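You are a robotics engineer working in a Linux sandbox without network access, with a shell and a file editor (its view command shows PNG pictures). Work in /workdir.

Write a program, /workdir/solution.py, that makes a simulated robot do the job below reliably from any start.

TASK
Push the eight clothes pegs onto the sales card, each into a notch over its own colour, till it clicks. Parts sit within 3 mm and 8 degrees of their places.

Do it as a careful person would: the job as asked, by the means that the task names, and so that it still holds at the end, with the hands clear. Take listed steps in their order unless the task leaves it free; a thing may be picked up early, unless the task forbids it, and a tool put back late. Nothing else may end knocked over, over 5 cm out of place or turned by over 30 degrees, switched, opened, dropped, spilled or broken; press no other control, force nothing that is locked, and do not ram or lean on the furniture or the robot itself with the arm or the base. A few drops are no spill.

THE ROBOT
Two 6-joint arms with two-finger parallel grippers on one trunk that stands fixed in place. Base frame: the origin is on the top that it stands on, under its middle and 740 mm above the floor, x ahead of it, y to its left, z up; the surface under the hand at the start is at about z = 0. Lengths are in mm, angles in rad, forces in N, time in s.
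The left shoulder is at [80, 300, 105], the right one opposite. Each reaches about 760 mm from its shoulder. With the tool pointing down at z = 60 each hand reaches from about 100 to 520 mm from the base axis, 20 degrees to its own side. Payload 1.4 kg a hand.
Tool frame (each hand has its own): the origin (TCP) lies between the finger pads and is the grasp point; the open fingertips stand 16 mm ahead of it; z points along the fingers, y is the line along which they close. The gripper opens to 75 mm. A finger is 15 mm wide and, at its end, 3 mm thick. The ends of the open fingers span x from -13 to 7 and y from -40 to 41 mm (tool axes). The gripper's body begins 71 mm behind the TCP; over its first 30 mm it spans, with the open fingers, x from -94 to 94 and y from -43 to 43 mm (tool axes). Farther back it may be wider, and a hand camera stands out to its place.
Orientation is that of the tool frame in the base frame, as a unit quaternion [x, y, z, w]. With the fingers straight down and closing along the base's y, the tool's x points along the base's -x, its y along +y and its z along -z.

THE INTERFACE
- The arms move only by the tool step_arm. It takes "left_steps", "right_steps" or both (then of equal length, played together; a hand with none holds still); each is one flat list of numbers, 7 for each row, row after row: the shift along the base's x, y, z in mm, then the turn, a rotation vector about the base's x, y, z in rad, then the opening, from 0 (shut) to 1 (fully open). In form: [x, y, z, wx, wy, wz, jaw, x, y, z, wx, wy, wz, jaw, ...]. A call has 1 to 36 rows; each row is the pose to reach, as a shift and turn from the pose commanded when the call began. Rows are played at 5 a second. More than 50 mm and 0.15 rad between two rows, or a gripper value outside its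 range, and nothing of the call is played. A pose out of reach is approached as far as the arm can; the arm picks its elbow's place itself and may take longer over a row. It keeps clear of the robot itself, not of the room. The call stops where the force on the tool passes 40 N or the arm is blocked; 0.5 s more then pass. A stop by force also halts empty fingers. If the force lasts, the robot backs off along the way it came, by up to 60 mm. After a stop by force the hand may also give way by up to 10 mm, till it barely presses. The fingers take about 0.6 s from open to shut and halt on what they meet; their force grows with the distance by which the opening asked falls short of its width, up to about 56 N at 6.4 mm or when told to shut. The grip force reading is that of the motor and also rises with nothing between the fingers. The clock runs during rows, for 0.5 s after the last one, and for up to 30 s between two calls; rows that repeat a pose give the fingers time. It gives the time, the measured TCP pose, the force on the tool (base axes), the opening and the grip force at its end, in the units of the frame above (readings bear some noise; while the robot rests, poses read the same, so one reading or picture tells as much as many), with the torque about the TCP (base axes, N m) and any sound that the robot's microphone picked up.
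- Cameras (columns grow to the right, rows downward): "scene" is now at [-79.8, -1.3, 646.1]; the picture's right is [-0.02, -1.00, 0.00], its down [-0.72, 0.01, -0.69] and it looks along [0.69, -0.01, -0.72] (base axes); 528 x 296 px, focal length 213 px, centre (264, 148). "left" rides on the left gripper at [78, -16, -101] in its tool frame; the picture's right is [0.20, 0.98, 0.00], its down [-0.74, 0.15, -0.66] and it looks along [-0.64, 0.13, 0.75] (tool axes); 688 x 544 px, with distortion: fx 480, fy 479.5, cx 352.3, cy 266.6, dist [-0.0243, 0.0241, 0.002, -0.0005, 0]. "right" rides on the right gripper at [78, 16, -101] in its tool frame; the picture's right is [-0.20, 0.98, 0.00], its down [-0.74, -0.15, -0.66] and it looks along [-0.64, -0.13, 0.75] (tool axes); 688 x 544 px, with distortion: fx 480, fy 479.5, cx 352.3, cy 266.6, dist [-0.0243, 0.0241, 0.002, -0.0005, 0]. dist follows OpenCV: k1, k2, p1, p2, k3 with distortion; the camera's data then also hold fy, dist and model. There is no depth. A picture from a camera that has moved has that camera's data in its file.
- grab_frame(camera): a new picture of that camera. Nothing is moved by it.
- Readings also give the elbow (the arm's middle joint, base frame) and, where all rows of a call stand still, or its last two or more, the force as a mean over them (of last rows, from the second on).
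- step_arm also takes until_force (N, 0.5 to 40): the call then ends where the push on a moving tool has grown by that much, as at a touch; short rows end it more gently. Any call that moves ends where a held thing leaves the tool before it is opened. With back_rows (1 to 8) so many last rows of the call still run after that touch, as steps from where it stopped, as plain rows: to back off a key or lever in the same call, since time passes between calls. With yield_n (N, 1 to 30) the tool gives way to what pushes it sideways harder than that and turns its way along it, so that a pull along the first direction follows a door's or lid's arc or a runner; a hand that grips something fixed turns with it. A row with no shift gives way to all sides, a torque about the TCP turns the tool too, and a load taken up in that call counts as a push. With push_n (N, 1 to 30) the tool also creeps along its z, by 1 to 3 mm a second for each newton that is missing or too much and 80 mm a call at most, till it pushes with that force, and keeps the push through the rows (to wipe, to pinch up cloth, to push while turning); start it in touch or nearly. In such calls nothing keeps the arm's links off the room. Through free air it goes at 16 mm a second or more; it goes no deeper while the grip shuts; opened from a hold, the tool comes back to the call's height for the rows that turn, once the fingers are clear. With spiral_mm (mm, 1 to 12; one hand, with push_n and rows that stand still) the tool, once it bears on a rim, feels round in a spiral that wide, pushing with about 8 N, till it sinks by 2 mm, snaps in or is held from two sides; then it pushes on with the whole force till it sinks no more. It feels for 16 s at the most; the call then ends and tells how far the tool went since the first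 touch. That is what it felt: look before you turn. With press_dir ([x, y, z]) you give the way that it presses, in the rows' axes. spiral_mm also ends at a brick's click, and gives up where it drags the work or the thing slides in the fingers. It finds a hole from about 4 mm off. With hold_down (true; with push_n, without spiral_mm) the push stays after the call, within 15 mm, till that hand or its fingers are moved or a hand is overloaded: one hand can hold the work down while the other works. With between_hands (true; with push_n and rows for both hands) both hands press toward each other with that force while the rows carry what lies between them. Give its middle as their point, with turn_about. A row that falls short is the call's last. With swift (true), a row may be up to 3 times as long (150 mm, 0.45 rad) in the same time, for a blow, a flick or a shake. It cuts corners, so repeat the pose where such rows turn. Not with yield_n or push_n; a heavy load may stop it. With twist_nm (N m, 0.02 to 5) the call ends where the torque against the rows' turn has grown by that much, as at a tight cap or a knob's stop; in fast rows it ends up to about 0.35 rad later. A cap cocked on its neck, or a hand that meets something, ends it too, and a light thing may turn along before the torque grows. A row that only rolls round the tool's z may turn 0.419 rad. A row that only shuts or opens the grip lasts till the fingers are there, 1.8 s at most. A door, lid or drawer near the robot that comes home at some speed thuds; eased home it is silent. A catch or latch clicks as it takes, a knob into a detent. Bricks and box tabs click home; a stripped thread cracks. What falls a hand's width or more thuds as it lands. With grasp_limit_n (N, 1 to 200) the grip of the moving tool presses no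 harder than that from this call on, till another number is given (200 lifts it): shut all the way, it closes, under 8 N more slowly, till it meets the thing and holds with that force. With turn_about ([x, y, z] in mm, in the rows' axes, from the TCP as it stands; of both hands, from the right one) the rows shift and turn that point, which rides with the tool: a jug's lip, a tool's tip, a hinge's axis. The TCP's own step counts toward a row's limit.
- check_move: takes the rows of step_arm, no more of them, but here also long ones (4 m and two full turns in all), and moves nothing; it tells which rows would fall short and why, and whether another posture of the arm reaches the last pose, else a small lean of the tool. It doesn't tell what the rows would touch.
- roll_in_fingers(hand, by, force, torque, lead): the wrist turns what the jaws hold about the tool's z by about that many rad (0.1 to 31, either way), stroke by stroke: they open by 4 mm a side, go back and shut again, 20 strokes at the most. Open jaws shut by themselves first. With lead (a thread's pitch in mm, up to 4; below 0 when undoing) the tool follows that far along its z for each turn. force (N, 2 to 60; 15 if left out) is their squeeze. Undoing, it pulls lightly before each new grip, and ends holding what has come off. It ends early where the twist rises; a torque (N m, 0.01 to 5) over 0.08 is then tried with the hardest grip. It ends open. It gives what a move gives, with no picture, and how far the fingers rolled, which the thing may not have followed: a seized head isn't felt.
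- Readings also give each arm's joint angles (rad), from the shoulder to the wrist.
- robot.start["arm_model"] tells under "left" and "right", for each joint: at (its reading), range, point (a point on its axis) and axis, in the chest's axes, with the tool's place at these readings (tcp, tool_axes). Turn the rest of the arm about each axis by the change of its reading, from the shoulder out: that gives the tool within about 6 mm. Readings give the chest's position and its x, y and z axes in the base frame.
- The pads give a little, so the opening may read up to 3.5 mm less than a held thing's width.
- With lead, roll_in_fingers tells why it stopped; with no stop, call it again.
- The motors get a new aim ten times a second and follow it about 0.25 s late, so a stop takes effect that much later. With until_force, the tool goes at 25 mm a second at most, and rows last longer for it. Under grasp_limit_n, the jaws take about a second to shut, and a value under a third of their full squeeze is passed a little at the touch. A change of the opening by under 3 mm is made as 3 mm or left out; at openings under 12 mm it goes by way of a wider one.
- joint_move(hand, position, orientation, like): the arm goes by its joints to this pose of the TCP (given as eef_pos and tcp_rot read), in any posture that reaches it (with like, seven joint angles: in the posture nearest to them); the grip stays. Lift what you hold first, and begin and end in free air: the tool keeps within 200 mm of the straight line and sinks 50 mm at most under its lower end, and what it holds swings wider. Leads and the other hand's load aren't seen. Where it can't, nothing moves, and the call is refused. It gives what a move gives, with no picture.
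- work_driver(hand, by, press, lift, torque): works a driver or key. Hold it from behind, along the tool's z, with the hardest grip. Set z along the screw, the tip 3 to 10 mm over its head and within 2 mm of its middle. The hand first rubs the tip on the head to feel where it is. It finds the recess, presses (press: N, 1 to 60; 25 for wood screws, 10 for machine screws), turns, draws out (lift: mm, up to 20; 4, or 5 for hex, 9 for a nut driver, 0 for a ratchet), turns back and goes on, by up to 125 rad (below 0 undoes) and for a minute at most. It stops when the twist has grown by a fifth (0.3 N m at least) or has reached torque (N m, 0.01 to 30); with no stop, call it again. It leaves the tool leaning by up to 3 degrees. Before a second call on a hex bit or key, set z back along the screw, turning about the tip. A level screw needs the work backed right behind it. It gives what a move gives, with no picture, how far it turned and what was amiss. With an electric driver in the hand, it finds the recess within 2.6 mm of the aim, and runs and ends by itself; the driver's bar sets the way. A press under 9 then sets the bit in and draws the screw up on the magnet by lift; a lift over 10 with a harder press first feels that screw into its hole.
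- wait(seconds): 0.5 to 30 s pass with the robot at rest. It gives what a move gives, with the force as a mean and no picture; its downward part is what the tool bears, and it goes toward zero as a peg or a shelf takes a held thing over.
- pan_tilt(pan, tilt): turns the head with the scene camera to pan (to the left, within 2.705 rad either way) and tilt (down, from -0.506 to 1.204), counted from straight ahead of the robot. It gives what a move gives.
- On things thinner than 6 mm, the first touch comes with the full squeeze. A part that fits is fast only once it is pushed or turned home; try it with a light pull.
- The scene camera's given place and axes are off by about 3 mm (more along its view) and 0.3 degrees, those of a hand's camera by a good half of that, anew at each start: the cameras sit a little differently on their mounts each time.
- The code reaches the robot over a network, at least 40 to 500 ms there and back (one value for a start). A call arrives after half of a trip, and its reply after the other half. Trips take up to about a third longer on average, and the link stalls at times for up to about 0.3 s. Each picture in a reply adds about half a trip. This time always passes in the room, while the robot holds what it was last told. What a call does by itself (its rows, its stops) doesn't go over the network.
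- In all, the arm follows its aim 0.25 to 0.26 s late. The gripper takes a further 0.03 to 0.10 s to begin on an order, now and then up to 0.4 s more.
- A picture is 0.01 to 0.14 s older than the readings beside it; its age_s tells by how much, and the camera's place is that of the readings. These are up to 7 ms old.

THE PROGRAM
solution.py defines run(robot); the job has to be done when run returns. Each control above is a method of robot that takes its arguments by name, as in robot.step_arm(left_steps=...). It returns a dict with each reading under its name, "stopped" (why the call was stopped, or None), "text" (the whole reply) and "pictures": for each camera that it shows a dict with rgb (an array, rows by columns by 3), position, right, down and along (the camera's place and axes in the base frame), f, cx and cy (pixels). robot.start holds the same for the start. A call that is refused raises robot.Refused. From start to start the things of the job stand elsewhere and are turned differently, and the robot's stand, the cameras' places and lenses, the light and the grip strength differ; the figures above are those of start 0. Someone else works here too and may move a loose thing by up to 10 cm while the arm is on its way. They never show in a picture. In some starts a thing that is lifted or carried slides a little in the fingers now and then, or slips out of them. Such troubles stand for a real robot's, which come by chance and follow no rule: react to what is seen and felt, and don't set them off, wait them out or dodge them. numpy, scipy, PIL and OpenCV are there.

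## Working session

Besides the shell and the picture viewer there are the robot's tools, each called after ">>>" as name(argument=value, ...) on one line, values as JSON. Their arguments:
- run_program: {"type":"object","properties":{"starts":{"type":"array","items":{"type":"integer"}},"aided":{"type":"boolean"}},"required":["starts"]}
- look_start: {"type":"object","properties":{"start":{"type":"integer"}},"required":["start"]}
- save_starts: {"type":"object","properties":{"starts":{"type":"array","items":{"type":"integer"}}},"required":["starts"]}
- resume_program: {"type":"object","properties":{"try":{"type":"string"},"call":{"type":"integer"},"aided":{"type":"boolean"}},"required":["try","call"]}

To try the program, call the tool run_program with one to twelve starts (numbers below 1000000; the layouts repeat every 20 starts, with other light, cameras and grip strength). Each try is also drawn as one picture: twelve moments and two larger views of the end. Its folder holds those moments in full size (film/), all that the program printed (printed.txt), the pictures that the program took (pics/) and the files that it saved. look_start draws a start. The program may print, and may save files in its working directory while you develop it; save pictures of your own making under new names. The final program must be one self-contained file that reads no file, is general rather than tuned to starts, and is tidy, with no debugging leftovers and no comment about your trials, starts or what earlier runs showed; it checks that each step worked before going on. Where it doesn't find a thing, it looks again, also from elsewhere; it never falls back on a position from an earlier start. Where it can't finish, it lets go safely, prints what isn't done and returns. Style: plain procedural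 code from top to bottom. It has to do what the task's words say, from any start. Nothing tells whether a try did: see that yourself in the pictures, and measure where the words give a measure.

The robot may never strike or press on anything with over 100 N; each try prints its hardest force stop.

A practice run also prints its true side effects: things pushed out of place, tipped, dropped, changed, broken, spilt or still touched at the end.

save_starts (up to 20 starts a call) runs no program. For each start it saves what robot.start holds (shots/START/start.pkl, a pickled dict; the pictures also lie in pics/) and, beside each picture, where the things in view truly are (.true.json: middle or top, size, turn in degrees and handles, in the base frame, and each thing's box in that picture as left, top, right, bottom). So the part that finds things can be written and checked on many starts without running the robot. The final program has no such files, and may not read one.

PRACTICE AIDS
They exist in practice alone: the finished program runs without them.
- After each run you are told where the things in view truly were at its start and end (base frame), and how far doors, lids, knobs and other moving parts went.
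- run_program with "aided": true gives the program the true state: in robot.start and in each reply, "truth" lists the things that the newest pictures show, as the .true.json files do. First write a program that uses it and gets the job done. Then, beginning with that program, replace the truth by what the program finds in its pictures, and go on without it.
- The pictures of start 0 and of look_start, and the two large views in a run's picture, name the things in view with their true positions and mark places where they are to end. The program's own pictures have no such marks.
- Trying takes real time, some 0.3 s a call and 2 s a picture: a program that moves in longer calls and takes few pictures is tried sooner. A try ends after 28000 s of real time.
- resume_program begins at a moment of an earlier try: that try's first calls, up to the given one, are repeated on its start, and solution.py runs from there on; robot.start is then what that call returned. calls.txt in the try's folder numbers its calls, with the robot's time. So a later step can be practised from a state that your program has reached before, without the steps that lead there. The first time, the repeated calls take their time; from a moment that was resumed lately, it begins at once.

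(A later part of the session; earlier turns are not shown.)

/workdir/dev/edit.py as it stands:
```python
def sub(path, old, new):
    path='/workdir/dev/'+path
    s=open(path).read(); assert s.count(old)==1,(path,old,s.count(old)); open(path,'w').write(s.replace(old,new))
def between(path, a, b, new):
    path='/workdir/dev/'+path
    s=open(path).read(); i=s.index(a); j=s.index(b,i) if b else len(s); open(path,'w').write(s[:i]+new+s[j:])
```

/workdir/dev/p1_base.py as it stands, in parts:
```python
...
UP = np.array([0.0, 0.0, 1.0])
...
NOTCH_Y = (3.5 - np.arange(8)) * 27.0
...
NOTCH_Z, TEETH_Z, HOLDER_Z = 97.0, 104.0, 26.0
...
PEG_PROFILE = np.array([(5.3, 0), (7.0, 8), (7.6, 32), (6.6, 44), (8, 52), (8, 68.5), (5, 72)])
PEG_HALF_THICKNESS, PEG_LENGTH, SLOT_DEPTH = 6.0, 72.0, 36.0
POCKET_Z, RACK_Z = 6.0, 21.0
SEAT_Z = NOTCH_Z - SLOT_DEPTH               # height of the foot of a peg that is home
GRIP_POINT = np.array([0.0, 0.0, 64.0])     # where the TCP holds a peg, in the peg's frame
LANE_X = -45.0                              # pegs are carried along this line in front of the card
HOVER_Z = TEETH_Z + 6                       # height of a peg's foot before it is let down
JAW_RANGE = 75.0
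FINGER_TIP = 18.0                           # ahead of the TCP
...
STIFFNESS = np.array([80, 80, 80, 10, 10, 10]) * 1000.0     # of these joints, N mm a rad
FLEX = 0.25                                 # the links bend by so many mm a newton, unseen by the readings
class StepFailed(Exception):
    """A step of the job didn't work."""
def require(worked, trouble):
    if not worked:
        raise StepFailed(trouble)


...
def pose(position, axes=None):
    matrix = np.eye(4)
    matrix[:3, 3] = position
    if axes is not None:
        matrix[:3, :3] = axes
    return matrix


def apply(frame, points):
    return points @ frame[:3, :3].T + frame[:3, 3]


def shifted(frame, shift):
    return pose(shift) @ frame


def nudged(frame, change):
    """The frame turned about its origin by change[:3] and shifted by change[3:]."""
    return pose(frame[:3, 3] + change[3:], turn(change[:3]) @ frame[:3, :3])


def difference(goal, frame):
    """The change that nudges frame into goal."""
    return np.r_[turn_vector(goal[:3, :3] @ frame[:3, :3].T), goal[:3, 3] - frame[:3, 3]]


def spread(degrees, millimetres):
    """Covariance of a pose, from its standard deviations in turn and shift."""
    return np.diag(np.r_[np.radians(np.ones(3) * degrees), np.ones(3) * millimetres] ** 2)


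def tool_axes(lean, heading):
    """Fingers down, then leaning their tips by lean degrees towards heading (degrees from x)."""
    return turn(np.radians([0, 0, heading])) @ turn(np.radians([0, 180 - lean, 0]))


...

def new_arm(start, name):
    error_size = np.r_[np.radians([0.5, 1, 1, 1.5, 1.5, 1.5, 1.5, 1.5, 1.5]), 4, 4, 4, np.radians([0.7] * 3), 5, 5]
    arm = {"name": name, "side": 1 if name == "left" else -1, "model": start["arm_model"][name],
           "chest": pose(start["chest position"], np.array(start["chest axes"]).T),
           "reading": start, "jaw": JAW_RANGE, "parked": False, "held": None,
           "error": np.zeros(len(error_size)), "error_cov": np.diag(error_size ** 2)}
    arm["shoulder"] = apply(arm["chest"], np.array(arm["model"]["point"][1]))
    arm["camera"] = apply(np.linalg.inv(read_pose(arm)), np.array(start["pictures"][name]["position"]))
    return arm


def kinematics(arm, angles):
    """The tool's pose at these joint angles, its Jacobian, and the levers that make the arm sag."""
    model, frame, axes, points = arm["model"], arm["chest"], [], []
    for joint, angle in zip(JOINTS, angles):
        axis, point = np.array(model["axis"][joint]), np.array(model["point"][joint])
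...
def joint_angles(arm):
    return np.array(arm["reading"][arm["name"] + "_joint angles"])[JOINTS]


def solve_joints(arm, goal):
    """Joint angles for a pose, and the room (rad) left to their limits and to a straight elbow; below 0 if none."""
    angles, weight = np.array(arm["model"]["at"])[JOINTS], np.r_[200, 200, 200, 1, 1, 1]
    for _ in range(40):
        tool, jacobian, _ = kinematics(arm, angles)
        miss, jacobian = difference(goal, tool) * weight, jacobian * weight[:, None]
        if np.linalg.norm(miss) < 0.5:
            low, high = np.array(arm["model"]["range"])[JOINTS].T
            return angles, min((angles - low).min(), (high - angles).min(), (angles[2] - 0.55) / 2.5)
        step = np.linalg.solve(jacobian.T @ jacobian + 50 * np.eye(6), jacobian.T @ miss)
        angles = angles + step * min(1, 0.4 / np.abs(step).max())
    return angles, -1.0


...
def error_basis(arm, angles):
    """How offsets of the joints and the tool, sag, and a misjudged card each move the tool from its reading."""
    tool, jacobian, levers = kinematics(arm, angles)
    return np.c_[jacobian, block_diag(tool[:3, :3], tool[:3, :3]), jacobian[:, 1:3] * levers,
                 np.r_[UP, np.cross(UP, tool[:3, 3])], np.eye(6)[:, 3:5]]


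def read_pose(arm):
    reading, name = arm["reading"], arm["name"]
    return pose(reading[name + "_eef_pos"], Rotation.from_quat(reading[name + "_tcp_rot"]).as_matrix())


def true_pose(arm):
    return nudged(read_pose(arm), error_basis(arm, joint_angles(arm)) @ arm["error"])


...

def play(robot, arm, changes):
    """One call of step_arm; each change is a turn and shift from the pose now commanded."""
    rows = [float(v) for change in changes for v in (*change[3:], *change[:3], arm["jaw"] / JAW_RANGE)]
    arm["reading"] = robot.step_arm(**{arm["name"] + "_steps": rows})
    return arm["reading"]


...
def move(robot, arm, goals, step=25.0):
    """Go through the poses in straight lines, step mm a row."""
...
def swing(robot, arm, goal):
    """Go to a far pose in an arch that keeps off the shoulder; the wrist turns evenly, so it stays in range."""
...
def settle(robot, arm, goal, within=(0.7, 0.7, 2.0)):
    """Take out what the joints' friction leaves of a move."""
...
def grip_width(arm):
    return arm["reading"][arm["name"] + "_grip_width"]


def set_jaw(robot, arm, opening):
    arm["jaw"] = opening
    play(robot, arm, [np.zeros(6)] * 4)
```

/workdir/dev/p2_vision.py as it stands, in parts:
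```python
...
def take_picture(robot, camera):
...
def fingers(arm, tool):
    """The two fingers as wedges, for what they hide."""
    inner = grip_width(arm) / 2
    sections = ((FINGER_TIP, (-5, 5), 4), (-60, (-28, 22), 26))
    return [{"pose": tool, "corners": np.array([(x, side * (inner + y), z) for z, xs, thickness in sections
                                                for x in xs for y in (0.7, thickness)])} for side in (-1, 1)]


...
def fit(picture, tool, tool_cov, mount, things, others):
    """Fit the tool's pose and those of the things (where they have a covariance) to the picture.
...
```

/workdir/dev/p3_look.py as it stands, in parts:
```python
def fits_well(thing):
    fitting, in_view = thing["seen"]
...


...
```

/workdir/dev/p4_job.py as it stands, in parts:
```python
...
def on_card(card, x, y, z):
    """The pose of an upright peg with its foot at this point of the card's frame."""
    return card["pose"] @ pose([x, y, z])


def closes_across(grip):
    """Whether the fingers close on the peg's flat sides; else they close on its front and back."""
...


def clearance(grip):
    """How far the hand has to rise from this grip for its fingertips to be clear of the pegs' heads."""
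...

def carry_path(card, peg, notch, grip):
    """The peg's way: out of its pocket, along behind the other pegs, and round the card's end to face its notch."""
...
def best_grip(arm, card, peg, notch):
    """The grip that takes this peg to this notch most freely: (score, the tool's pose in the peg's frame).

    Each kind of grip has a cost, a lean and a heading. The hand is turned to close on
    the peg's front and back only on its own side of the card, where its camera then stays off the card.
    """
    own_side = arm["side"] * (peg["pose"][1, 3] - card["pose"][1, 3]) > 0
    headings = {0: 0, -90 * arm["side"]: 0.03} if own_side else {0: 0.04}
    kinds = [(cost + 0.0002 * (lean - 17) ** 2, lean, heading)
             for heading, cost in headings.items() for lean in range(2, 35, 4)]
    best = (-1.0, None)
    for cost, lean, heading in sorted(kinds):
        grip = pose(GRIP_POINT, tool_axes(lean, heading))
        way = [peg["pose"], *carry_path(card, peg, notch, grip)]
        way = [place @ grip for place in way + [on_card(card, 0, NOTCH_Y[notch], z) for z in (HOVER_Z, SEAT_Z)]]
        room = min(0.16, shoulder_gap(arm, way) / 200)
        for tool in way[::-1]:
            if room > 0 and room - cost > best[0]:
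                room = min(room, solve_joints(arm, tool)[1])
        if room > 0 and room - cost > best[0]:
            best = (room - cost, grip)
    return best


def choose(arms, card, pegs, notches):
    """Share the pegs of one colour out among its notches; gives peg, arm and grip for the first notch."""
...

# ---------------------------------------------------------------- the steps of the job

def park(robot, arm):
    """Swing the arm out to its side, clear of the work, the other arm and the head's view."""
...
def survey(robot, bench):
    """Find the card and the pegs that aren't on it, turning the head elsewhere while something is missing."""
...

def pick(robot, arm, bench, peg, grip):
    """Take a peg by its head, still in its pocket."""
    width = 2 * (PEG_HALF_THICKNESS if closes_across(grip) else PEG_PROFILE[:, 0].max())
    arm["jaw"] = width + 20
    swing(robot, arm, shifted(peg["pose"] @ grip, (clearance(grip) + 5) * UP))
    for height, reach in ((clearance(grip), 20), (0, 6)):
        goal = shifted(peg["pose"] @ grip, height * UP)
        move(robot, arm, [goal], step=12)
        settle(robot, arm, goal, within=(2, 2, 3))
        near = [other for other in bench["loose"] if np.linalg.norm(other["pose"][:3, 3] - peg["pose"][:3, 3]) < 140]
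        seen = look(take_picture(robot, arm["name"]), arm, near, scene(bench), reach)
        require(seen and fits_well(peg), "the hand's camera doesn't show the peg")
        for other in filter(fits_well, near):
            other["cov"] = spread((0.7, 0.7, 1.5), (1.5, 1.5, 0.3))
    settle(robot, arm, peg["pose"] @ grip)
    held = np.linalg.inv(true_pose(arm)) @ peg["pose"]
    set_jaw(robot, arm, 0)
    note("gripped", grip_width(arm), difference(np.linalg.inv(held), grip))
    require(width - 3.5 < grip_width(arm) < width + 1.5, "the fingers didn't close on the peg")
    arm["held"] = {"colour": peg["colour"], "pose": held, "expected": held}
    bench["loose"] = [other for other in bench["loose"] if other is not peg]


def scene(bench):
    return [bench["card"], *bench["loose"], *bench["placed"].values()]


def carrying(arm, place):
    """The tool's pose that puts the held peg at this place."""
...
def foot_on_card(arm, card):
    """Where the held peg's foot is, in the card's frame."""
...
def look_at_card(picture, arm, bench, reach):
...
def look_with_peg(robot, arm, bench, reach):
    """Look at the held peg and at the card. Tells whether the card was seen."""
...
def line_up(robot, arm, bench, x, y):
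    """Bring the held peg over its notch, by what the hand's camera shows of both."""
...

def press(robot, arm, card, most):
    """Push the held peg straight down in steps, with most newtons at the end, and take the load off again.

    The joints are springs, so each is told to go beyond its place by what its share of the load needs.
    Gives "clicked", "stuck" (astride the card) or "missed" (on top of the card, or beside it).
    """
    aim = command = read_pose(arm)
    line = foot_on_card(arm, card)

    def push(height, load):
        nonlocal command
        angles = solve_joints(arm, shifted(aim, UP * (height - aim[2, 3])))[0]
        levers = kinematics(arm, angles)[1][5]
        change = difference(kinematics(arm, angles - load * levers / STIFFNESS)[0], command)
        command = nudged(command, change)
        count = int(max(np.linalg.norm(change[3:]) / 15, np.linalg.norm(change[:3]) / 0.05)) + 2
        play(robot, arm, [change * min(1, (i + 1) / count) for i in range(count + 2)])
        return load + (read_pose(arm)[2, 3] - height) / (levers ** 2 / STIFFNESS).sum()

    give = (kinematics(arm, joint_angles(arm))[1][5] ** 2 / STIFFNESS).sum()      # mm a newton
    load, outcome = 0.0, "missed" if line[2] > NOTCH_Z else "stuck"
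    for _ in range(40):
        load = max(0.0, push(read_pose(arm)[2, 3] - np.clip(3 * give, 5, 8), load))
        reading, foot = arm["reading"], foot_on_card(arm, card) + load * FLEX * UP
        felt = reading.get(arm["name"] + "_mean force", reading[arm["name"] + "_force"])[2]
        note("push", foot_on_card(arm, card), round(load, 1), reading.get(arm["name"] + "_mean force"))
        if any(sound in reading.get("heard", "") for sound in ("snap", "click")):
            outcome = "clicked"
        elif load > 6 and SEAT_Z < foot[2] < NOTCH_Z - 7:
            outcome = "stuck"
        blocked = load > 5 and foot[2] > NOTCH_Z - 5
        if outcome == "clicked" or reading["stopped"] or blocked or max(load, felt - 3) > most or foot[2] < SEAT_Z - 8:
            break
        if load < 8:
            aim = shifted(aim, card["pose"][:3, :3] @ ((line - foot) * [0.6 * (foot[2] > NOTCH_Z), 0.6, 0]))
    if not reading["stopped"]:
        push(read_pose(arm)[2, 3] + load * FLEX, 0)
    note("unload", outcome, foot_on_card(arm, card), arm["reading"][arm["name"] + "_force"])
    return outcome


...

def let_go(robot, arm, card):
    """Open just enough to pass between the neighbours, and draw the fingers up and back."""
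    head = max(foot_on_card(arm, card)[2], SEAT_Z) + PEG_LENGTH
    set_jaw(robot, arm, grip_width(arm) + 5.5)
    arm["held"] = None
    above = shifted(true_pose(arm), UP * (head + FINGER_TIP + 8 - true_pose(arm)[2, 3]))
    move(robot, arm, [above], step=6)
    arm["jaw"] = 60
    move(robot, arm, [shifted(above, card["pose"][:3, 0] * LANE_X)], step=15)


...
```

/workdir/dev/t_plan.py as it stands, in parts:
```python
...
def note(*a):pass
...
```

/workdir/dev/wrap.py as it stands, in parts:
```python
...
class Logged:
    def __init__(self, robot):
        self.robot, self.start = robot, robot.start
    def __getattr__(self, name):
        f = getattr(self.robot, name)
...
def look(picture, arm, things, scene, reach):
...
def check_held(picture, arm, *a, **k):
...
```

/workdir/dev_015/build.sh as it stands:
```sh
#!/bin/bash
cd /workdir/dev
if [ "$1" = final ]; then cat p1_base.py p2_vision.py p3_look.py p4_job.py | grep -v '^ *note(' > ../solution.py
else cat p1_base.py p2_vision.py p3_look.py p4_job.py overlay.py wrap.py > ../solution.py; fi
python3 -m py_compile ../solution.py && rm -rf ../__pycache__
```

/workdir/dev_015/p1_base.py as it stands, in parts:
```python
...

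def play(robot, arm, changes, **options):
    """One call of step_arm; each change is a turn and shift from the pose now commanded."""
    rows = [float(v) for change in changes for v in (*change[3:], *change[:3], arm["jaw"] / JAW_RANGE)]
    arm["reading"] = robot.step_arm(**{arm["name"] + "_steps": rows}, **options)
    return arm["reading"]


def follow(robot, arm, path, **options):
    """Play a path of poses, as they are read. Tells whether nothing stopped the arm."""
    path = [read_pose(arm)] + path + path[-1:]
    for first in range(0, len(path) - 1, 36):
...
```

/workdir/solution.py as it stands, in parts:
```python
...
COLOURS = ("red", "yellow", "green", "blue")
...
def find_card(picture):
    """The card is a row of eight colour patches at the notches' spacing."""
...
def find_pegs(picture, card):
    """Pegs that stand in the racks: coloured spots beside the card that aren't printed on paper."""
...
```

```bash
cd /workdir/dev; sed -i 's|(angles\[2\] - 0.55) / 2.5|(angles[2] - 0.5) / 3|' p1_base.py; cat edit.py; mkdir -p ../dev_018 && cp p*.py ../dev_018/
cat > /tmp/e1.py <<'EOF'
from edit import *
sub('p1_base.py','''def new_arm(start, name):
    error_size = np.r_[np.radians([0.5, 1, 1, 1.5, 1.5, 1.5, 1.5, 1.5, 1.5]), 4, 4, 4, np.radians([0.7] * 3), 5, 5]
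    arm = {"name": name, "side": 1 if name == "left" else -1, "model": start["arm_model"][name],
           "chest": pose(start["chest position"], np.array(start["chest axes"]).T),
           "reading": start, "jaw": JAW_RANGE, "parked": False, "held": None,
           "error": np.zeros(len(error_size)), "error_cov": np.diag(error_size ** 2)}
    arm["shoulder"] = apply(arm["chest"], np.array(arm["model"]["point"][1]))
    arm["camera"] = apply(np.linalg.inv(read_pose(arm)), np.array(start["pictures"][name]["position"]))
    return arm
''','''def new_arm(start, name):
    arm = {"name": name, "side": 1 if name == "left" else -1, "model": start["arm_model"][name],
           "chest": pose(start["chest position"], np.array(start["chest axes"]).T),
           "reading": start, "jaw": JAW_RANGE, "parked": False, "held": None, "clicked": False, "failed_picks": []}
    arm["shoulder"] = apply(arm["chest"], np.array(arm["model"]["point"][1]))
    arm["camera"] = apply(np.linalg.inv(read_pose(arm)), np.array(start["pictures"][name]["position"]))
    forget_errors(arm)
    return arm


def forget_errors(arm):
    """Begin the arm's error model afresh; its terms are the columns of error_basis."""
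    sizes = np.r_[np.radians([0.5, 1, 1, 1.5, 1.5, 1.5, 1.5, 1.5, 1.5]), 4, 4, 4, np.radians([0.7] * 3), 5, 5]
    arm["error"], arm["error_cov"] = np.zeros(len(sizes)), np.diag(sizes ** 2)
''')
sub('p1_base.py','''def play(robot, arm, changes):
    """One call of step_arm; each change is a turn and shift from the pose now commanded."""
    rows = [float(v) for change in changes for v in (*change[3:], *change[:3], arm["jaw"] / JAW_RANGE)]
    arm["reading"] = robot.step_arm(**{arm["name"] + "_steps": rows})
    return arm["reading"]
''','''def play(robot, arm, changes, **options):
    """One call of step_arm; each change is a turn and shift from the pose now commanded."""
    rows = [float(v) for change in changes for v in (*change[3:], *change[:3], arm["jaw"] / JAW_RANGE)]
    try:
        arm["reading"] = robot.step_arm(**{arm["name"] + "_steps": rows}, **options)
    except robot.Refused as refusal:
        raise StepFailed(refusal) from None
    arm["clicked"] |= any(sound in arm["reading"].get("heard", "") for sound in ("snap", "click"))
    return arm["reading"]
''')
sub('p4_job.py','''        grip = pose(GRIP_POINT, tool_axes(lean, heading))
        way =''','''        grip = pose(GRIP_POINT, tool_axes(lean, heading))
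        for change in (difference(failed, peg["pose"] @ grip) for failed in arm["failed_picks"]):
            if np.linalg.norm(change[3:]) < 20:
                cost += 0.08 if np.linalg.norm(change[:3]) < 0.1 else 0.04
        way =''')
sub('p4_job.py','''    the peg's front and back only on its own side of the card, where its camera then stays off the card.
''','''    the peg's front and back only on its own side of the card, where its camera then stays off the card.
    A peg or a grip that has failed once costs more.
''')
between('p4_job.py','def pick(robot','def scene(bench)','''def look_at_peg(robot, arm, bench, peg, grip, height, reach):
    """From so high above the grip, fit the peg and its neighbours. Tells whether the peg was seen."""
    goal = shifted(peg["pose"] @ grip, height * UP)
    move(robot, arm, [goal], step=12)
    settle(robot, arm, goal, within=(2, 2, 3))
    near = [other for other in bench["loose"] if np.linalg.norm(other["pose"][:3, 3] - peg["pose"][:3, 3]) < 140]
    look(take_picture(robot, arm["name"]), arm, near, scene(bench), reach)
    for other in filter(fits_well, near):
        other["cov"] = spread((0.7, 0.7, 1.5), (1.5, 1.5, 0.3))
    return fits_well(peg)


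def pick(robot, arm, bench, peg, grip):
    """Take a peg by its head, still in its pocket."""
    width, above = 2 * (PEG_HALF_THICKNESS if closes_across(grip) else PEG_PROFILE[:, 0].max()), clearance(grip)
    arm["jaw"] = width + 20
    swing(robot, arm, shifted(peg["pose"] @ grip, (above + 5) * UP))
    for views in ([(above, 20), (0, 6)], [(above + 30, 30), (above, 12), (0, 6)]):
        seen = all(look_at_peg(robot, arm, bench, peg, grip, *view) for view in views)
        if seen:
            break
    require(seen, "the hand's camera doesn't show the peg")
    settle(robot, arm, peg["pose"] @ grip)
    held = np.linalg.inv(true_pose(arm)) @ peg["pose"]
    set_jaw(robot, arm, 0)
    note("gripped", grip_width(arm), difference(np.linalg.inv(held), grip))
    require(width - 3.5 < grip_width(arm) < width + 1.5, "the fingers didn't close on the peg")
    arm["held"] = {"colour": peg["colour"], "pose": held, "expected": held, "astride": False}
    arm["clicked"] = False
    bench["loose"] = [other for other in bench["loose"] if other is not peg]


''')
between('p4_job.py','def press(robot','def let_go(','''def press(robot, arm, card, most):
    """Push the held peg straight down in steps till it clicks, with most newtons at the end; then take the load off.

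    The joints are springs, so each is told to go beyond its place by what its share of the load needs.
    A peg that bears a load with its foot below the notches is astride the card.
    """
    aim = command = read_pose(arm)
    line = foot_on_card(arm, card)

    def push(height, load):
        nonlocal command
        angles = solve_joints(arm, shifted(aim, UP * (height - aim[2, 3])))[0]
        levers = kinematics(arm, angles)[1][5]
        change = difference(kinematics(arm, angles - load * levers / STIFFNESS)[0], command)
        command = nudged(command, change)
        count = int(max(np.linalg.norm(change[3:]) / 15, np.linalg.norm(change[:3]) / 0.05)) + 2
        play(robot, arm, [change * min(1, (i + 1) / count) for i in range(count + 2)])
        return load + (read_pose(arm)[2, 3] - height) / (levers ** 2 / STIFFNESS).sum()

    give = (kinematics(arm, joint_angles(arm))[1][5] ** 2 / STIFFNESS).sum()      # mm a newton
    load = 0.0
    for _ in range(40):
        load = max(0.0, push(read_pose(arm)[2, 3] - np.clip(3 * give, 5, 8), load))
        reading, foot = arm["reading"], foot_on_card(arm, card) + load * FLEX * UP
        felt = reading.get(arm["name"] + "_mean force", reading[arm["name"] + "_force"])[2]
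        note("push", foot_on_card(arm, card), round(load, 1), reading.get(arm["name"] + "_mean force"))
        arm["held"]["astride"] |= arm["clicked"] or (load > 6 and SEAT_Z < foot[2] < NOTCH_Z - 7)
        missed = (load > 5 and foot[2] > NOTCH_Z - 5) or foot[2] < SEAT_Z - 8
        if arm["clicked"] or reading["stopped"] or missed or max(load, felt - 3) > most:
            break
        if load < 8:
            aim = shifted(aim, card["pose"][:3, :3] @ ((line - foot) * [0.6 * (foot[2] > NOTCH_Z), 0.6, 0]))
    if not reading["stopped"]:
        push(read_pose(arm)[2, 3] + load * FLEX, 0)
    note("unload", "clicked" if arm["clicked"] else "stuck" if arm["held"]["astride"] else "missed", foot_on_card(arm, card), arm["reading"][arm["name"] + "_force"])


def put_on_card(robot, arm, bench, notch):
    """From in front of its notch, set the held peg astride the card and push it till it clicks.

    A peg that is astride isn't pulled up again, since the card would come out of its holder with it.
    """
    card, y = bench["card"], NOTCH_Y[notch]
    card["cov"] = spread((0.01, 1, 0.01), 0.01)
    if not look_with_peg(robot, arm, bench, 16):
        move(robot, arm, [carrying(arm, on_card(card, LANE_X - 25, y, HOVER_Z))], step=10)
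        require(look_with_peg(robot, arm, bench, 20), "the hand's camera doesn't show the card")
    move(robot, arm, [carrying(arm, on_card(card, -20, y, HOVER_Z))], step=10)
    look_with_peg(robot, arm, bench, 4)
    for aside in (1, 3.5, -1.5, 6, -4, 1):
        line_up(robot, arm, bench, aside, y)
        note("enter", aside)
        press(robot, arm, card, 26)
        if arm["held"]["astride"]:
            break
        move(robot, arm, [shifted(true_pose(arm), UP * (HOVER_Z + 4 - foot_on_card(arm, card)[2]))], step=6)
    require(arm["held"]["astride"], "the peg doesn't go onto the card")
    for along in (0, 3, -3):
        if not arm["clicked"]:
            look_with_peg(robot, arm, bench, 6)
            slide = y + along - foot_on_card(arm, card)[1]
            note("* slide", slide)
            move(robot, arm, [shifted(true_pose(arm), card["pose"][:3, 1] * np.clip(slide, -7, 7))], step=2)
            press(robot, arm, card, 33)


''')
s=open('p4_job.py').read()
s=s[:s.index('def let_go(')]+'''def let_go(robot, arm, head):
    """Open just enough to pass between the neighbours, and draw the fingers up over a head that is so high."""
    set_jaw(robot, arm, grip_width(arm) + 5.5)
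    arm["held"] = None
    move(robot, arm, [shifted(true_pose(arm), UP * max(0, head + FINGER_TIP + 8 - true_pose(arm)[2, 3]))], step=6)


def leave_on_card(robot, arm, bench, notch):
    """Let go of the peg on the card, step back, and look whether it stands in its place."""
    card, place = bench["card"], on_card(bench["card"], 0, NOTCH_Y[notch], SEAT_Z)
    peg = bench["placed"][notch] = {"colour": arm["held"]["colour"], "pose": place, "home": arm["clicked"]}
    let_go(robot, arm, max(foot_on_card(arm, card)[2], SEAT_Z) + PEG_LENGTH)
    arm["jaw"] = 60
    move(robot, arm, [shifted(true_pose(arm), card["pose"][:3, 0] * LANE_X)], step=15)
    picture = take_picture(robot, arm["name"])
    card["cov"] = spread((0.01, 1, 0.01), 0.01)
    look_at_card(picture, arm, bench, 10)
    peg.update(cov=spread(1, (0.5, 1, 5)), floor=TEETH_Z)
    mount = np.linalg.inv(read_pose(arm)) @ picture["pose"]
    fit(picture, true_pose(arm), spread(1e-3, 1e-3), mount, [peg], scene(bench) + fingers(arm, true_pose(arm)))
    miss = difference(peg["pose"], place)
    note("seated", peg["seen"], np.degrees(miss[:3]), miss[3:])
    if fits_well(peg):
        peg["home"] &= np.linalg.norm(miss[3:]) < 3
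    else:
        peg["pose"] = place


def put_back(robot, arm, bench, peg, way):
    """Carry the held peg back along its way, and feel it into its pocket."""
    foot = (true_pose(arm) @ arm["held"]["pose"])[:3, 3]
    nearest = np.argmin([np.linalg.norm(place[:2, 3] - foot[:2]) for place in way])
    move(robot, arm, [shifted(true_pose(arm), UP * max(0, way[nearest][2, 3] - foot[2]))], step=8)
    move(robot, arm, [carrying(arm, place) for place in way[nearest::-1]])
    move(robot, arm, [carrying(arm, shifted(peg["pose"], UP * (RACK_Z + 4 - POCKET_Z)))], step=8)
    settle(robot, arm, carrying(arm, shifted(peg["pose"], UP * (RACK_Z + 4 - POCKET_Z))))
    play(robot, arm, [np.zeros(6)] * 10, push_n=4, spiral_mm=5, press_dir=[0, 0, -1])
    note("* put back", (true_pose(arm) @ arm["held"]["pose"])[:3, 3] - peg["pose"][:3, 3])
    let_go(robot, arm, RACK_Z + PEG_LENGTH)


def fill_notch(robot, arms, bench, notch):
    """Fetch a peg for this notch and push it on. Whatever goes wrong, the hand ends empty and clear."""
    card, colour = bench["card"], bench["card"]["colours"][notch]
    others = [n for n, c in enumerate(card["colours"]) if c == colour and n != notch and n not in bench["placed"]]
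    peg, arm, grip = choose(arms, card, [peg for peg in bench["loose"] if peg["colour"] == colour], [notch] + others)
    note("=====", notch, arm["name"], peg["pose"][:3, 3], "A" if closes_across(grip) else "B", np.degrees(np.arccos(-grip[2, 2])).round())
    for other in arms:
        if other is not arm:
            park(robot, other)
    arm["parked"] = False
    try:
        if not arm["error"].any():
            find_hand(robot, arm, bench, on_card(card, LANE_X - 10, NOTCH_Y[notch], HOVER_Z) @ grip)
        pick(robot, arm, bench, peg, grip)
        lifted, *rest = carry_path(card, peg, notch, grip)
        move(robot, arm, [carrying(arm, lifted)], step=8)
        check_held(take_picture(robot, arm["name"]), arm)
        move(robot, arm, [carrying(arm, place) for place in rest])
        put_on_card(robot, arm, bench, notch)
    except StepFailed as trouble:
        print(f"Notch {notch + 1}: {trouble}")
        note("FAILED", trouble)
        arm["failed_picks"].append(peg["pose"] @ grip)
    if not arm["held"] or grip_width(arm) < PEG_HALF_THICKNESS:
        let_go(robot, arm, SEAT_Z + PEG_LENGTH)
    elif arm["held"]["astride"]:
        leave_on_card(robot, arm, bench, notch)
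    else:
        put_back(robot, arm, bench, peg, carry_path(card, peg, notch, grip))


def fill_card(robot, arms, bench):
    """Work through the notches colour by colour. After a failure, look at everything anew and try once more."""
    for arm in arms:
        x, y, z = read_pose(arm)[:3, 3]
        move(robot, arm, [pose([x - 30, y, max(z, 165)], tool_axes(12, 0))])
    survey(robot, arms, bench)
    note(bench["card"]["pose"][:3, 3], bench["card"]["colours"], len(bench["loose"]))
    for notch in np.argsort(bench["card"]["colours"], kind="stable"):
        for _ in range(3):
            fill_notch(robot, arms, bench, notch)
            if notch in bench["placed"]:
                break
            survey(robot, arms, bench)
    for arm in arms:
        park(robot, arm)


def run(robot):
    arms = [new_arm(robot.start, name) for name in ("left", "right")]
    bench = {"card": None, "loose": [], "placed": {}}
    try:
        fill_card(robot, arms, bench)
    except StepFailed as trouble:
        print("Can't go on:", trouble)
        note("FAILED", trouble)
    undone = [notch + 1 for notch in range(len(NOTCH_Y)) if not bench["placed"].get(notch, {}).get("home")]
    print(f"Not done: notches {undone}, counted from the left." if undone else "All eight pegs have clicked home.")
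'''
open('p4_job.py','w').write(s)
EOF
cp /tmp/e1.py e1.py; python3 e1.py; rm e1.py; grep -n "def " p4_job.py
```

```text
def sub(path, old, new):
    path='/workdir/dev/'+path
    s=open(path).read(); assert s.count(old)==1,(path,old,s.count(old)); open(path,'w').write(s.replace(old,new))
def between(path, a, b, new):
    path='/workdir/dev/'+path
    s=open(path).read(); i=s.index(a); j=s.index(b,i) if b else len(s); open(path,'w').write(s[:i]+new+s[j:])
3:def on_card(card, x, y, z):
8:def closes_across(grip):
13:def clearance(grip):
18:def carry_path(card, peg, notch, grip):
26:def best_grip(arm, card, peg, notch):
54:def choose(arms, card, pegs, notches):
68:def park(robot, arm):
75:def survey(robot, bench):
89:def look_at_peg(robot, arm, bench, peg, grip, height, reach):
101:def pick(robot, arm, bench, peg, grip):
121:def scene(bench):
125:def carrying(arm, place):
130:def foot_on_card(arm, card):
135:def look_at_card(picture, arm, bench, reach):
142:def look_with_peg(robot, arm, bench, reach):
150:def line_up(robot, arm, bench, x, y):
164:def press(robot, arm, card, most):
173:    def push(height, load):
201:def put_on_card(robot, arm, bench, notch):
230:def let_go(robot, arm, head):
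237:def leave_on_card(robot, arm, bench, notch):
258:def put_back(robot, arm, bench, peg, way):
271:def fill_notch(robot, arms, bench, notch):
302:def fill_card(robot, arms, bench):
319:def run(robot):
```

```bash
cd /workdir/dev; cat > e1.py <<'EOF'
from edit import *
between('p4_job.py','def choose(','# ---------------------------------------------------------------- the steps','''def choose(arms, bench, notch):
    """Share the pegs of this notch's colour out among its free notches; gives peg, arm and grip for this one."""
    card = bench["card"]
    pegs = [peg for peg in bench["loose"] if peg["colour"] == card["colours"][notch]]
    notches = [notch] + [other for other, colour in enumerate(card["colours"])
                         if colour == card["colours"][notch] and other != notch and other not in bench["placed"]]
    ways = {}
    for (i, peg), place in itertools.product(enumerate(pegs), notches):
        ways[i, place] = max(((*best_grip(arm, card, peg, place), arm) for arm in arms), key=lambda way: way[0])
    orders = itertools.permutations(range(len(pegs)), min(len(pegs), len(notches)))
    order = max(orders, key=lambda order: sorted(ways[pair][0] for pair in zip(order, notches)))
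    if order and ways[order[0], notch][1] is not None:
        _, grip, arm = ways[order[0], notch]
        return pegs[order[0]], arm, grip
    return None


''')
between('p4_job.py','def survey(','def look_at_peg(','''def survey(robot, arms, bench):
    """Find the card and the pegs that aren't on it, turning the head elsewhere while something is missing."""
    for arm in arms:
        park(robot, arm)
        forget_errors(arm)
    bench["loose"] = []
    for pan, tilt in ((0, 1.0), (0, 0.8), (0.4, 1.1), (-0.4, 1.1), (0, 0.55)):
        robot.pan_tilt(pan=pan, tilt=tilt)
        picture = take_picture(robot, "scene")
        bench["card"] = bench["card"] or find_card(picture)
        for peg in find_pegs(picture, bench["card"]) if bench["card"] else []:
            if all(np.linalg.norm(peg["pose"][:3, 3] - known["pose"][:3, 3]) > 20 for known in bench["loose"]):
                bench["loose"].append(peg)
        if len(bench["loose"]) + len(bench["placed"]) >= len(NOTCH_Y):
            break
    require(bench["card"], "the card isn't in sight")


def scene(bench):
    return [bench["card"], *bench["loose"], *bench["placed"].values()]


def look_at_card(picture, arm, bench, reach):
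    seen = look(picture, arm, [bench["card"]], scene(bench), reach)
    if seen:
        bench["card"]["cov"] = spread((0.01, 0.15, 0.01), 0.01)
    return seen


def learn_errors(robot, arm, bench, notch, grip):
    """Teach the arm's error model by a first look at the card, from farther back if need be."""
    for back, reach in ((10, 24), (35, 32)):
        swing(robot, arm, on_card(bench["card"], LANE_X - back, NOTCH_Y[notch], HOVER_Z) @ grip)
        if look_at_card(take_picture(robot, arm["name"]), arm, bench, reach):
            return
    raise StepFailed("the hand's camera doesn't show the card")


''')
sub('p4_job.py','''def scene(bench):
    return [bench["card"], *bench["loose"], *bench["placed"].values()]


def carrying''','def carrying')
sub('p4_job.py','''def look_at_card(picture, arm, bench, reach):
    seen = look(picture, arm, [bench["card"]], scene(bench), reach)
    if seen:
        bench["card"]["cov"] = spread((0.01, 0.15, 0.01), 0.01)
    return seen


def look_with_peg''','def look_with_peg')
between('p4_job.py','def put_back(','def run(','''def put_back(robot, arm, peg, way):
    """Carry the held peg back along its way and feel it into its pocket; if that way is barred, set it down."""
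    foot = (true_pose(arm) @ arm["held"]["pose"])[:3, 3]
    nearest = np.argmin([np.linalg.norm(place[:2, 3] - foot[:2]) for place in way])
    over_pocket = carrying(arm, shifted(peg["pose"], UP * (RACK_Z + 4 - POCKET_Z)))
    try:
        move(robot, arm, [shifted(true_pose(arm), UP * max(0, way[nearest][2, 3] - foot[2]))], step=8)
        move(robot, arm, [carrying(arm, place) for place in way[nearest::-1]] + [over_pocket], step=15)
        settle(robot, arm, over_pocket)
    except StepFailed as trouble:
        print("Setting a peg down on the way:", trouble)
        play(robot, arm, [np.zeros(6)] * 25, push_n=3, press_dir=[0, 0, -1])
    play(robot, arm, [np.zeros(6)] * 15, push_n=3, press_dir=[0, 0, -1], spiral_mm=5)
    note("* put back", (true_pose(arm) @ arm["held"]["pose"])[:3, 3] - peg["pose"][:3, 3])
    let_go(robot, arm, RACK_Z + PEG_LENGTH)


def fill_notch(robot, arms, bench, notch):
    """Fetch a peg for this notch and push it on. Whatever goes wrong, the hand ends empty and clear."""
    card, choice = bench["card"], choose(arms, bench, notch)
    if not choice:
        print(f"Notch {notch + 1}: no {COLOURS[card['colours'][notch]]} peg is in sight and within reach")
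        return
    peg, arm, grip = choice
    note("=====", notch, arm["name"], peg["pose"][:3, 3], "A" if closes_across(grip) else "B", np.degrees(np.arccos(-grip[2, 2])).round())
    for other in arms:
        if other is not arm:
            park(robot, other)
    arm["parked"] = False
    try:
        if not arm["error"].any():
            learn_errors(robot, arm, bench, notch, grip)
        pick(robot, arm, bench, peg, grip)
        lifted, *rest = carry_path(card, peg, notch, grip)
        move(robot, arm, [carrying(arm, lifted)], step=8)
        check_held(take_picture(robot, arm["name"]), arm)
        move(robot, arm, [carrying(arm, place) for place in rest])
        put_on_card(robot, arm, bench, notch)
    except StepFailed as trouble:
        print(f"Notch {notch + 1}: {trouble}")
        note("FAILED", trouble)
        arm["failed_picks"].append(peg["pose"] @ grip)
    if not arm["held"] or grip_width(arm) < PEG_HALF_THICKNESS:
        let_go(robot, arm, SEAT_Z + PEG_LENGTH)
    elif arm["held"]["astride"]:
        leave_on_card(robot, arm, bench, notch)
    else:
        put_back(robot, arm, peg, carry_path(card, peg, notch, grip))


def fill_card(robot, arms, bench):
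    """Work through the notches colour by colour. After a failure, look at everything anew and try again."""
    for arm in arms:
        x, y, z = read_pose(arm)[:3, 3]
        move(robot, arm, [pose([x - 30, y, max(z, 165)], tool_axes(12, 0))])
    survey(robot, arms, bench)
    note(bench["card"]["pose"][:3, 3], bench["card"]["colours"], len(bench["loose"]))
    for notch in np.argsort(bench["card"]["colours"], kind="stable"):
        for _ in range(3):
            fill_notch(robot, arms, bench, notch)
            if notch in bench["placed"]:
                break
            survey(robot, arms, bench)
    for arm in arms:
        park(robot, arm)


''')
sub('wrap.py','''        self.robot, self.start = robot, robot.start
''','''        self.robot, self.start, self.Refused = robot, robot.start, robot.Refused
''')
EOF
python3 e1.py; rm e1.py
cat > inject.py <<'EOF'
_line_up, _settle_in, _pick = line_up, settle, pick
INJ = {"line": 0, "pick": 0}
def line_up(robot, arm, bench, x, y):
    _line_up(robot, arm, bench, x, y)
    INJ["line"] += 1
    if INJ["line"] in (1, 4, 7): raise StepFailed("injected at hover")
def pick(robot, arm, bench, peg, grip):
    INJ["pick"] += 1
    if INJ["pick"] == 4:
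        peg["pose"] = shifted(peg["pose"], np.array([-40., 0, 0]))
    _pick(robot, arm, bench, peg, grip)
EOF
./build.sh; cat inject.py >> ../solution.py; sed -n '/def survey/,/def pick/p' p4_job.py | grep -c "def "
```

```text
6
```

>>> run_program(starts=[34,22], aided=true)

```text
start 34: the program ran to its end; ended at 196 s after 109 calls; force stops 0; side effects: none; picture: runs/019_start34/film.png
truly, at the start (base frame, mm): clothes peg middle [240.0, 134.0, 42.0], turned -90.0 degrees; clothes peg middle [240.0, -292.0, 42.0], turned -90.0 degrees; clothes peg middle [240.0, 218.0, 42.0], turned -90.0 degrees; clothes peg middle [240.0, 176.0, 42.0], turned -90.0 degrees; clothes peg middle [240.0, 92.0, 42.0], turned -90.0 degrees; clothes peg middle [240.0, -376.0, 42.0], turned -90.0 degrees; clothes peg middle [240.0, -334.0, 42.0], turned -90.0 degrees; leaflet middle [515.0, -131.0, 133.0], turned -93.0 degrees; sales card middle [260.0, -100.0, 55.0], turned -90.0 degrees; sales card carton middle [630.0, -620.0, 70.0], turned -93.0 degrees
truly, at the end (base frame, mm): clothes peg middle [186.0, 130.0, 18.0], turned 79.0 degrees; clothes peg middle [240.0, -292.0, 42.0], turned -90.0 degrees; clothes peg middle [240.0, 218.0, 42.0], turned -90.0 degrees; clothes peg middle [240.0, -418.0, 42.0], turned -90.0 degrees; clothes peg middle [240.0, 176.0, 42.0], turned -90.0 degrees; clothes peg middle [240.0, 92.0, 42.0], turned -90.0 degrees; clothes peg middle [240.0, -376.0, 42.0], turned -90.0 degrees; clothes peg middle [260.0, -5.0, 97.0], turned -91.0 degrees; sales card middle [260.0, -100.0, 55.0], turned -90.0 degrees; leaflet middle [515.0, -131.0, 133.0], turned -93.0 degrees
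Notch 1: injected at hover
Notch 8: the hand's camera doesn't show the peg
Notch 8: the arm fell short
Can't go on: the arm fell short
Not done: notches [2, 3, 4, 5, 6, 7, 8], counted from the left.

start 22: the program ran to its end; ended at 119 s after 54 calls; force stops 0; side effects: none; picture: runs/019_start22/film.png
truly, at the start (base frame, mm): clothes peg middle [190.0, 134.0, 42.0], turned -90.0 degrees; clothes peg middle [190.0, -292.0, 42.0], turned -90.0 degrees; clothes peg middle [190.0, 218.0, 42.0], turned -90.0 degrees; clothes peg middle [190.0, 176.0, 42.0], turned -90.0 degrees; clothes peg middle [190.0, 92.0, 42.0], turned -90.0 degrees; clothes peg middle [190.0, -376.0, 42.0], turned -90.0 degrees; clothes peg middle [190.0, -334.0, 42.0], turned -90.0 degrees; leaflet middle [403.0, -240.0, 133.0], turned -81.0 degrees; sales card middle [210.0, -100.0, 55.0], turned -90.0 degrees; sales card carton middle [580.0, -620.0, 70.0], turned -93.0 degrees
truly, at the end (base frame, mm): clothes peg middle [190.0, 134.0, 42.0], turned -90.0 degrees; clothes peg middle [190.0, -292.0, 42.0], turned -90.0 degrees; clothes peg middle [190.0, 218.0, 42.0], turned -90.0 degrees; clothes peg middle [190.0, -418.0, 42.0], turned -90.0 degrees; clothes peg middle [190.0, 176.0, 42.0], turned -90.0 degrees; clothes peg middle [190.0, 92.0, 42.0], turned -90.0 degrees; clothes peg middle [190.0, -376.0, 42.0], turned -90.0 degrees; clothes peg middle [186.0, -334.0, 43.0], turned -90.0 degrees; leaflet middle [403.0, -240.0, 133.0], turned -81.0 degrees; sales card middle [210.0, -100.0, 55.0], turned -90.0 degrees
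Notch 1: injected at hover
Notch 1: the hand didn't get to its place
Can't go on: the arm fell short
Not done: notches [1, 2, 3, 4, 5, 6, 7, 8], counted from the left.
```

```bash
cd /workdir; for s in 34 22; do echo "## $s"; awk '/FAILED injected/{f=1} f' runs/019_start$s/notes.txt | grep -v "push\|settle" | cut -c1-330 | head -40; done
```

```text
## 34
[33] FAILED injected at hover
[40] step_arm STOPPED: None ['the left tool went since the first touch: [-3.8, -2.6, -0.5]']
[40] * put back [ 0.3 -3.1 16.6]
[45] ===== 0 right [ 246.8 -335.     6. ] B 14.0
[47] look right True [(42, 41)] [ 1.5 -1.9  0.5] [-3.1 12.3  2.1] 
[50] look right True [(61, 79), (56, 71), (46, 51), (0, 0)] [-1.2 -0.3  0.1] [ 1.1 -7.4  1. ] 
[52] look right True [(61, 70), (30, 67), (68, 76), (0, 0)] [0.2 0.3 0.1] [ 0.2 -1.1  0.5] 
[54] gripped 15.3 [ 0.   0.  -0.  -0.1 -0.5 -0.4]
[56] held True (61, 75) [-0.6 -0.6  0.3] [-0.4  0.3  0.4]
[58] held True (57, 63) [-0.2  0.6 -0.5] [ 0.7  0.3 -0.4]
[58] look right True [(59, 62)] [-0.1  0.   0.1] [-0.1  0.4  0.1] held centre [-45.   92.4 146.6] true [-45.  93. 146.] tilt 1 yaw -90.0
[60] held True (61, 68) [ 0.1 -0.1  0.1] [-0.1  0.4 -0.1]
[60] look right True [(49, 55)] [-0.   0.1  0.1] [-0.9  0.9  0.5] held centre [-23.2  95.6 146.9] true [-23.  96. 146.] tilt 1 yaw -91.0
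[65] held True (61, 68) [-0.2  0.1 -0.1] [ 0.1 -0.2  0.1]
[65] look right True [(29, 39)] [ 0.  -0.1  0.2] [ 0.2 -0.3 -0.3] held centre [  2.1  94.6 146.2] true [  2.  96. 146.] tilt 0 yaw -90.0
[65] hover miss [1.1 0.1 0.2]
[68] held True (59, 68) [ 0.1  0.  -0.1] [ 0.2 -0.2  0.2]
[68] look right True [(34, 41)] [ 0.1  0.1 -0. ] [ 0.4 -0.2  0.1] held centre [  1.1  94.  144.5] true [  1.  95. 144.] tilt 1 yaw -91.0
[68] hover miss [-0.1 -0.6 -1.5]
[68] enter 1
[82] step_arm STOPPED: None ['heard: snap']
[83] unload clicked [ 0.7 94.1 64.9] [-0.9, -1.2, -2.2]
[87] look right True [(40, 41)] [-0.1 -0.1 -0.2] [ 0.3 -0.2 -0.2] 
[87] seated (39, 39) [-0.4  0.5 -0.2] [ 0.1  0.5 -0.3]
[87] ===== 7 right [168.6 127.3   6. ] A 26.0
[90] look right True [(8, 49), (64, 69), (45, 54), (63, 65)] [-0.3 -0.1  0. ] [ 2.2 -1.1  0.8] 
[92] look right True [(9, 50), (62, 68), (56, 65), (66, 68)] [ 0.1 -0.2  0. ] [-0.8 -0.2 -0. ] 
[92] FAILED the hand's camera doesn't show the peg
[94] step_arm STOPPED: None ['right hand out of reach, approached as far as the arm can: row 1 (row 1: joint 4 at its end (1 is at the shoulder); short by 6.0 mm and 0.0 rad)']
[97] ===== 7 right [168.9 127.4   6. ] A 34.0
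[99] look right True [(142, 137)] [ 1.2 -2.   0.4] [ 0.8 10.1  7.3] 
[100] step_arm STOPPED: None ['the right forearm leant on something, up to 5 N']
[101] step_arm STOPPED: None ['the right forearm leant on something, up to 8 N']
[102] step_arm STOPPED: None ['the right forearm leant on something, up to 7 N']
[106] look right True [(6, 52), (36, 52), (33, 35)] [-0.1 -0.1  0.2] [-1.8  1.  -5.2] 
[107] step_arm STOPPED: None ['right hand out of reach, approached as far as the arm can: row 4 (row 4: the arm would meet the other arm; short by 10.0 mm and 0.0 rad)', 'the right forearm leant on something, up to 10 N']
[107] FAILED the arm fell short
[108] step_arm STOPPED: None ['the right forearm leant on something, up to 7 N']
[109] step_arm STOPPED: None ['right hand out of reach, approached as far as the arm can: row 1 (row 1: the arm would meet the other arm; short by 4.0 mm and 0.0 rad)', 'the right forearm leant on something, up to 9 N']
[109] FAILED the arm fell short
## 22
[31] FAILED injected at hover
[35] step_arm STOPPED: None ['the right tool went since the first touch: [-2.1, 2.0, 0.3]']
[35] * put back [-0.3  1.5  0.9]
[42] ===== 0 right [ 189.9 -336.7    6. ] B 10.0
[44] look right True [(81, 82)] [-1.3  0.4  0. ] [ 3.2 -0.3 -4.2] 
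[47] look right True [(35, 103), (4, 2), (51, 74), (0, 0)] [0.7 2.9 0.2] [ 3.  9. -3.] 
[48] step_arm STOPPED: None ['right hand out of reach, approached as far as the arm can: row 3 (row 3: joint 4 at its end (1 is at the shoulder); short by 4.0 mm and 0.017 rad)']
[49] step_arm STOPPED: None ['right hand out of reach, approached as far as the arm can: row 1 (row 1: joint 4 at its end (1 is at the shoulder); short by 7.0 mm and 0.017 rad)']
[50] step_arm STOPPED: None ['right hand out of reach, approached as far as the arm can: row 1 (row 1: joint 4 at its end (1 is at the shoulder); short by 6.0 mm and 0.017 rad)']
[51] step_arm STOPPED: None ['right hand out of reach, approached as far as the arm can: row 1 (row 1: joint 4 at its end (1 is at the shoulder); short by 6.0 mm and 0.017 rad)']
[52] step_arm STOPPED: None ['right hand out of reach, approached as far as the arm can: row 1 (row 1: joint 4 at its end (1 is at the shoulder); short by 5.0 mm and 0.0 rad)']
[52] FAILED the hand didn't get to its place
[54] step_arm STOPPED: None ['right hand out of reach, approached as far as the arm can: row 1 (row 1: joint 4 at its end (1 is at the shoulder); short by 5.0 mm and 0.0 rad)']
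[54] FAILED the arm fell short
```

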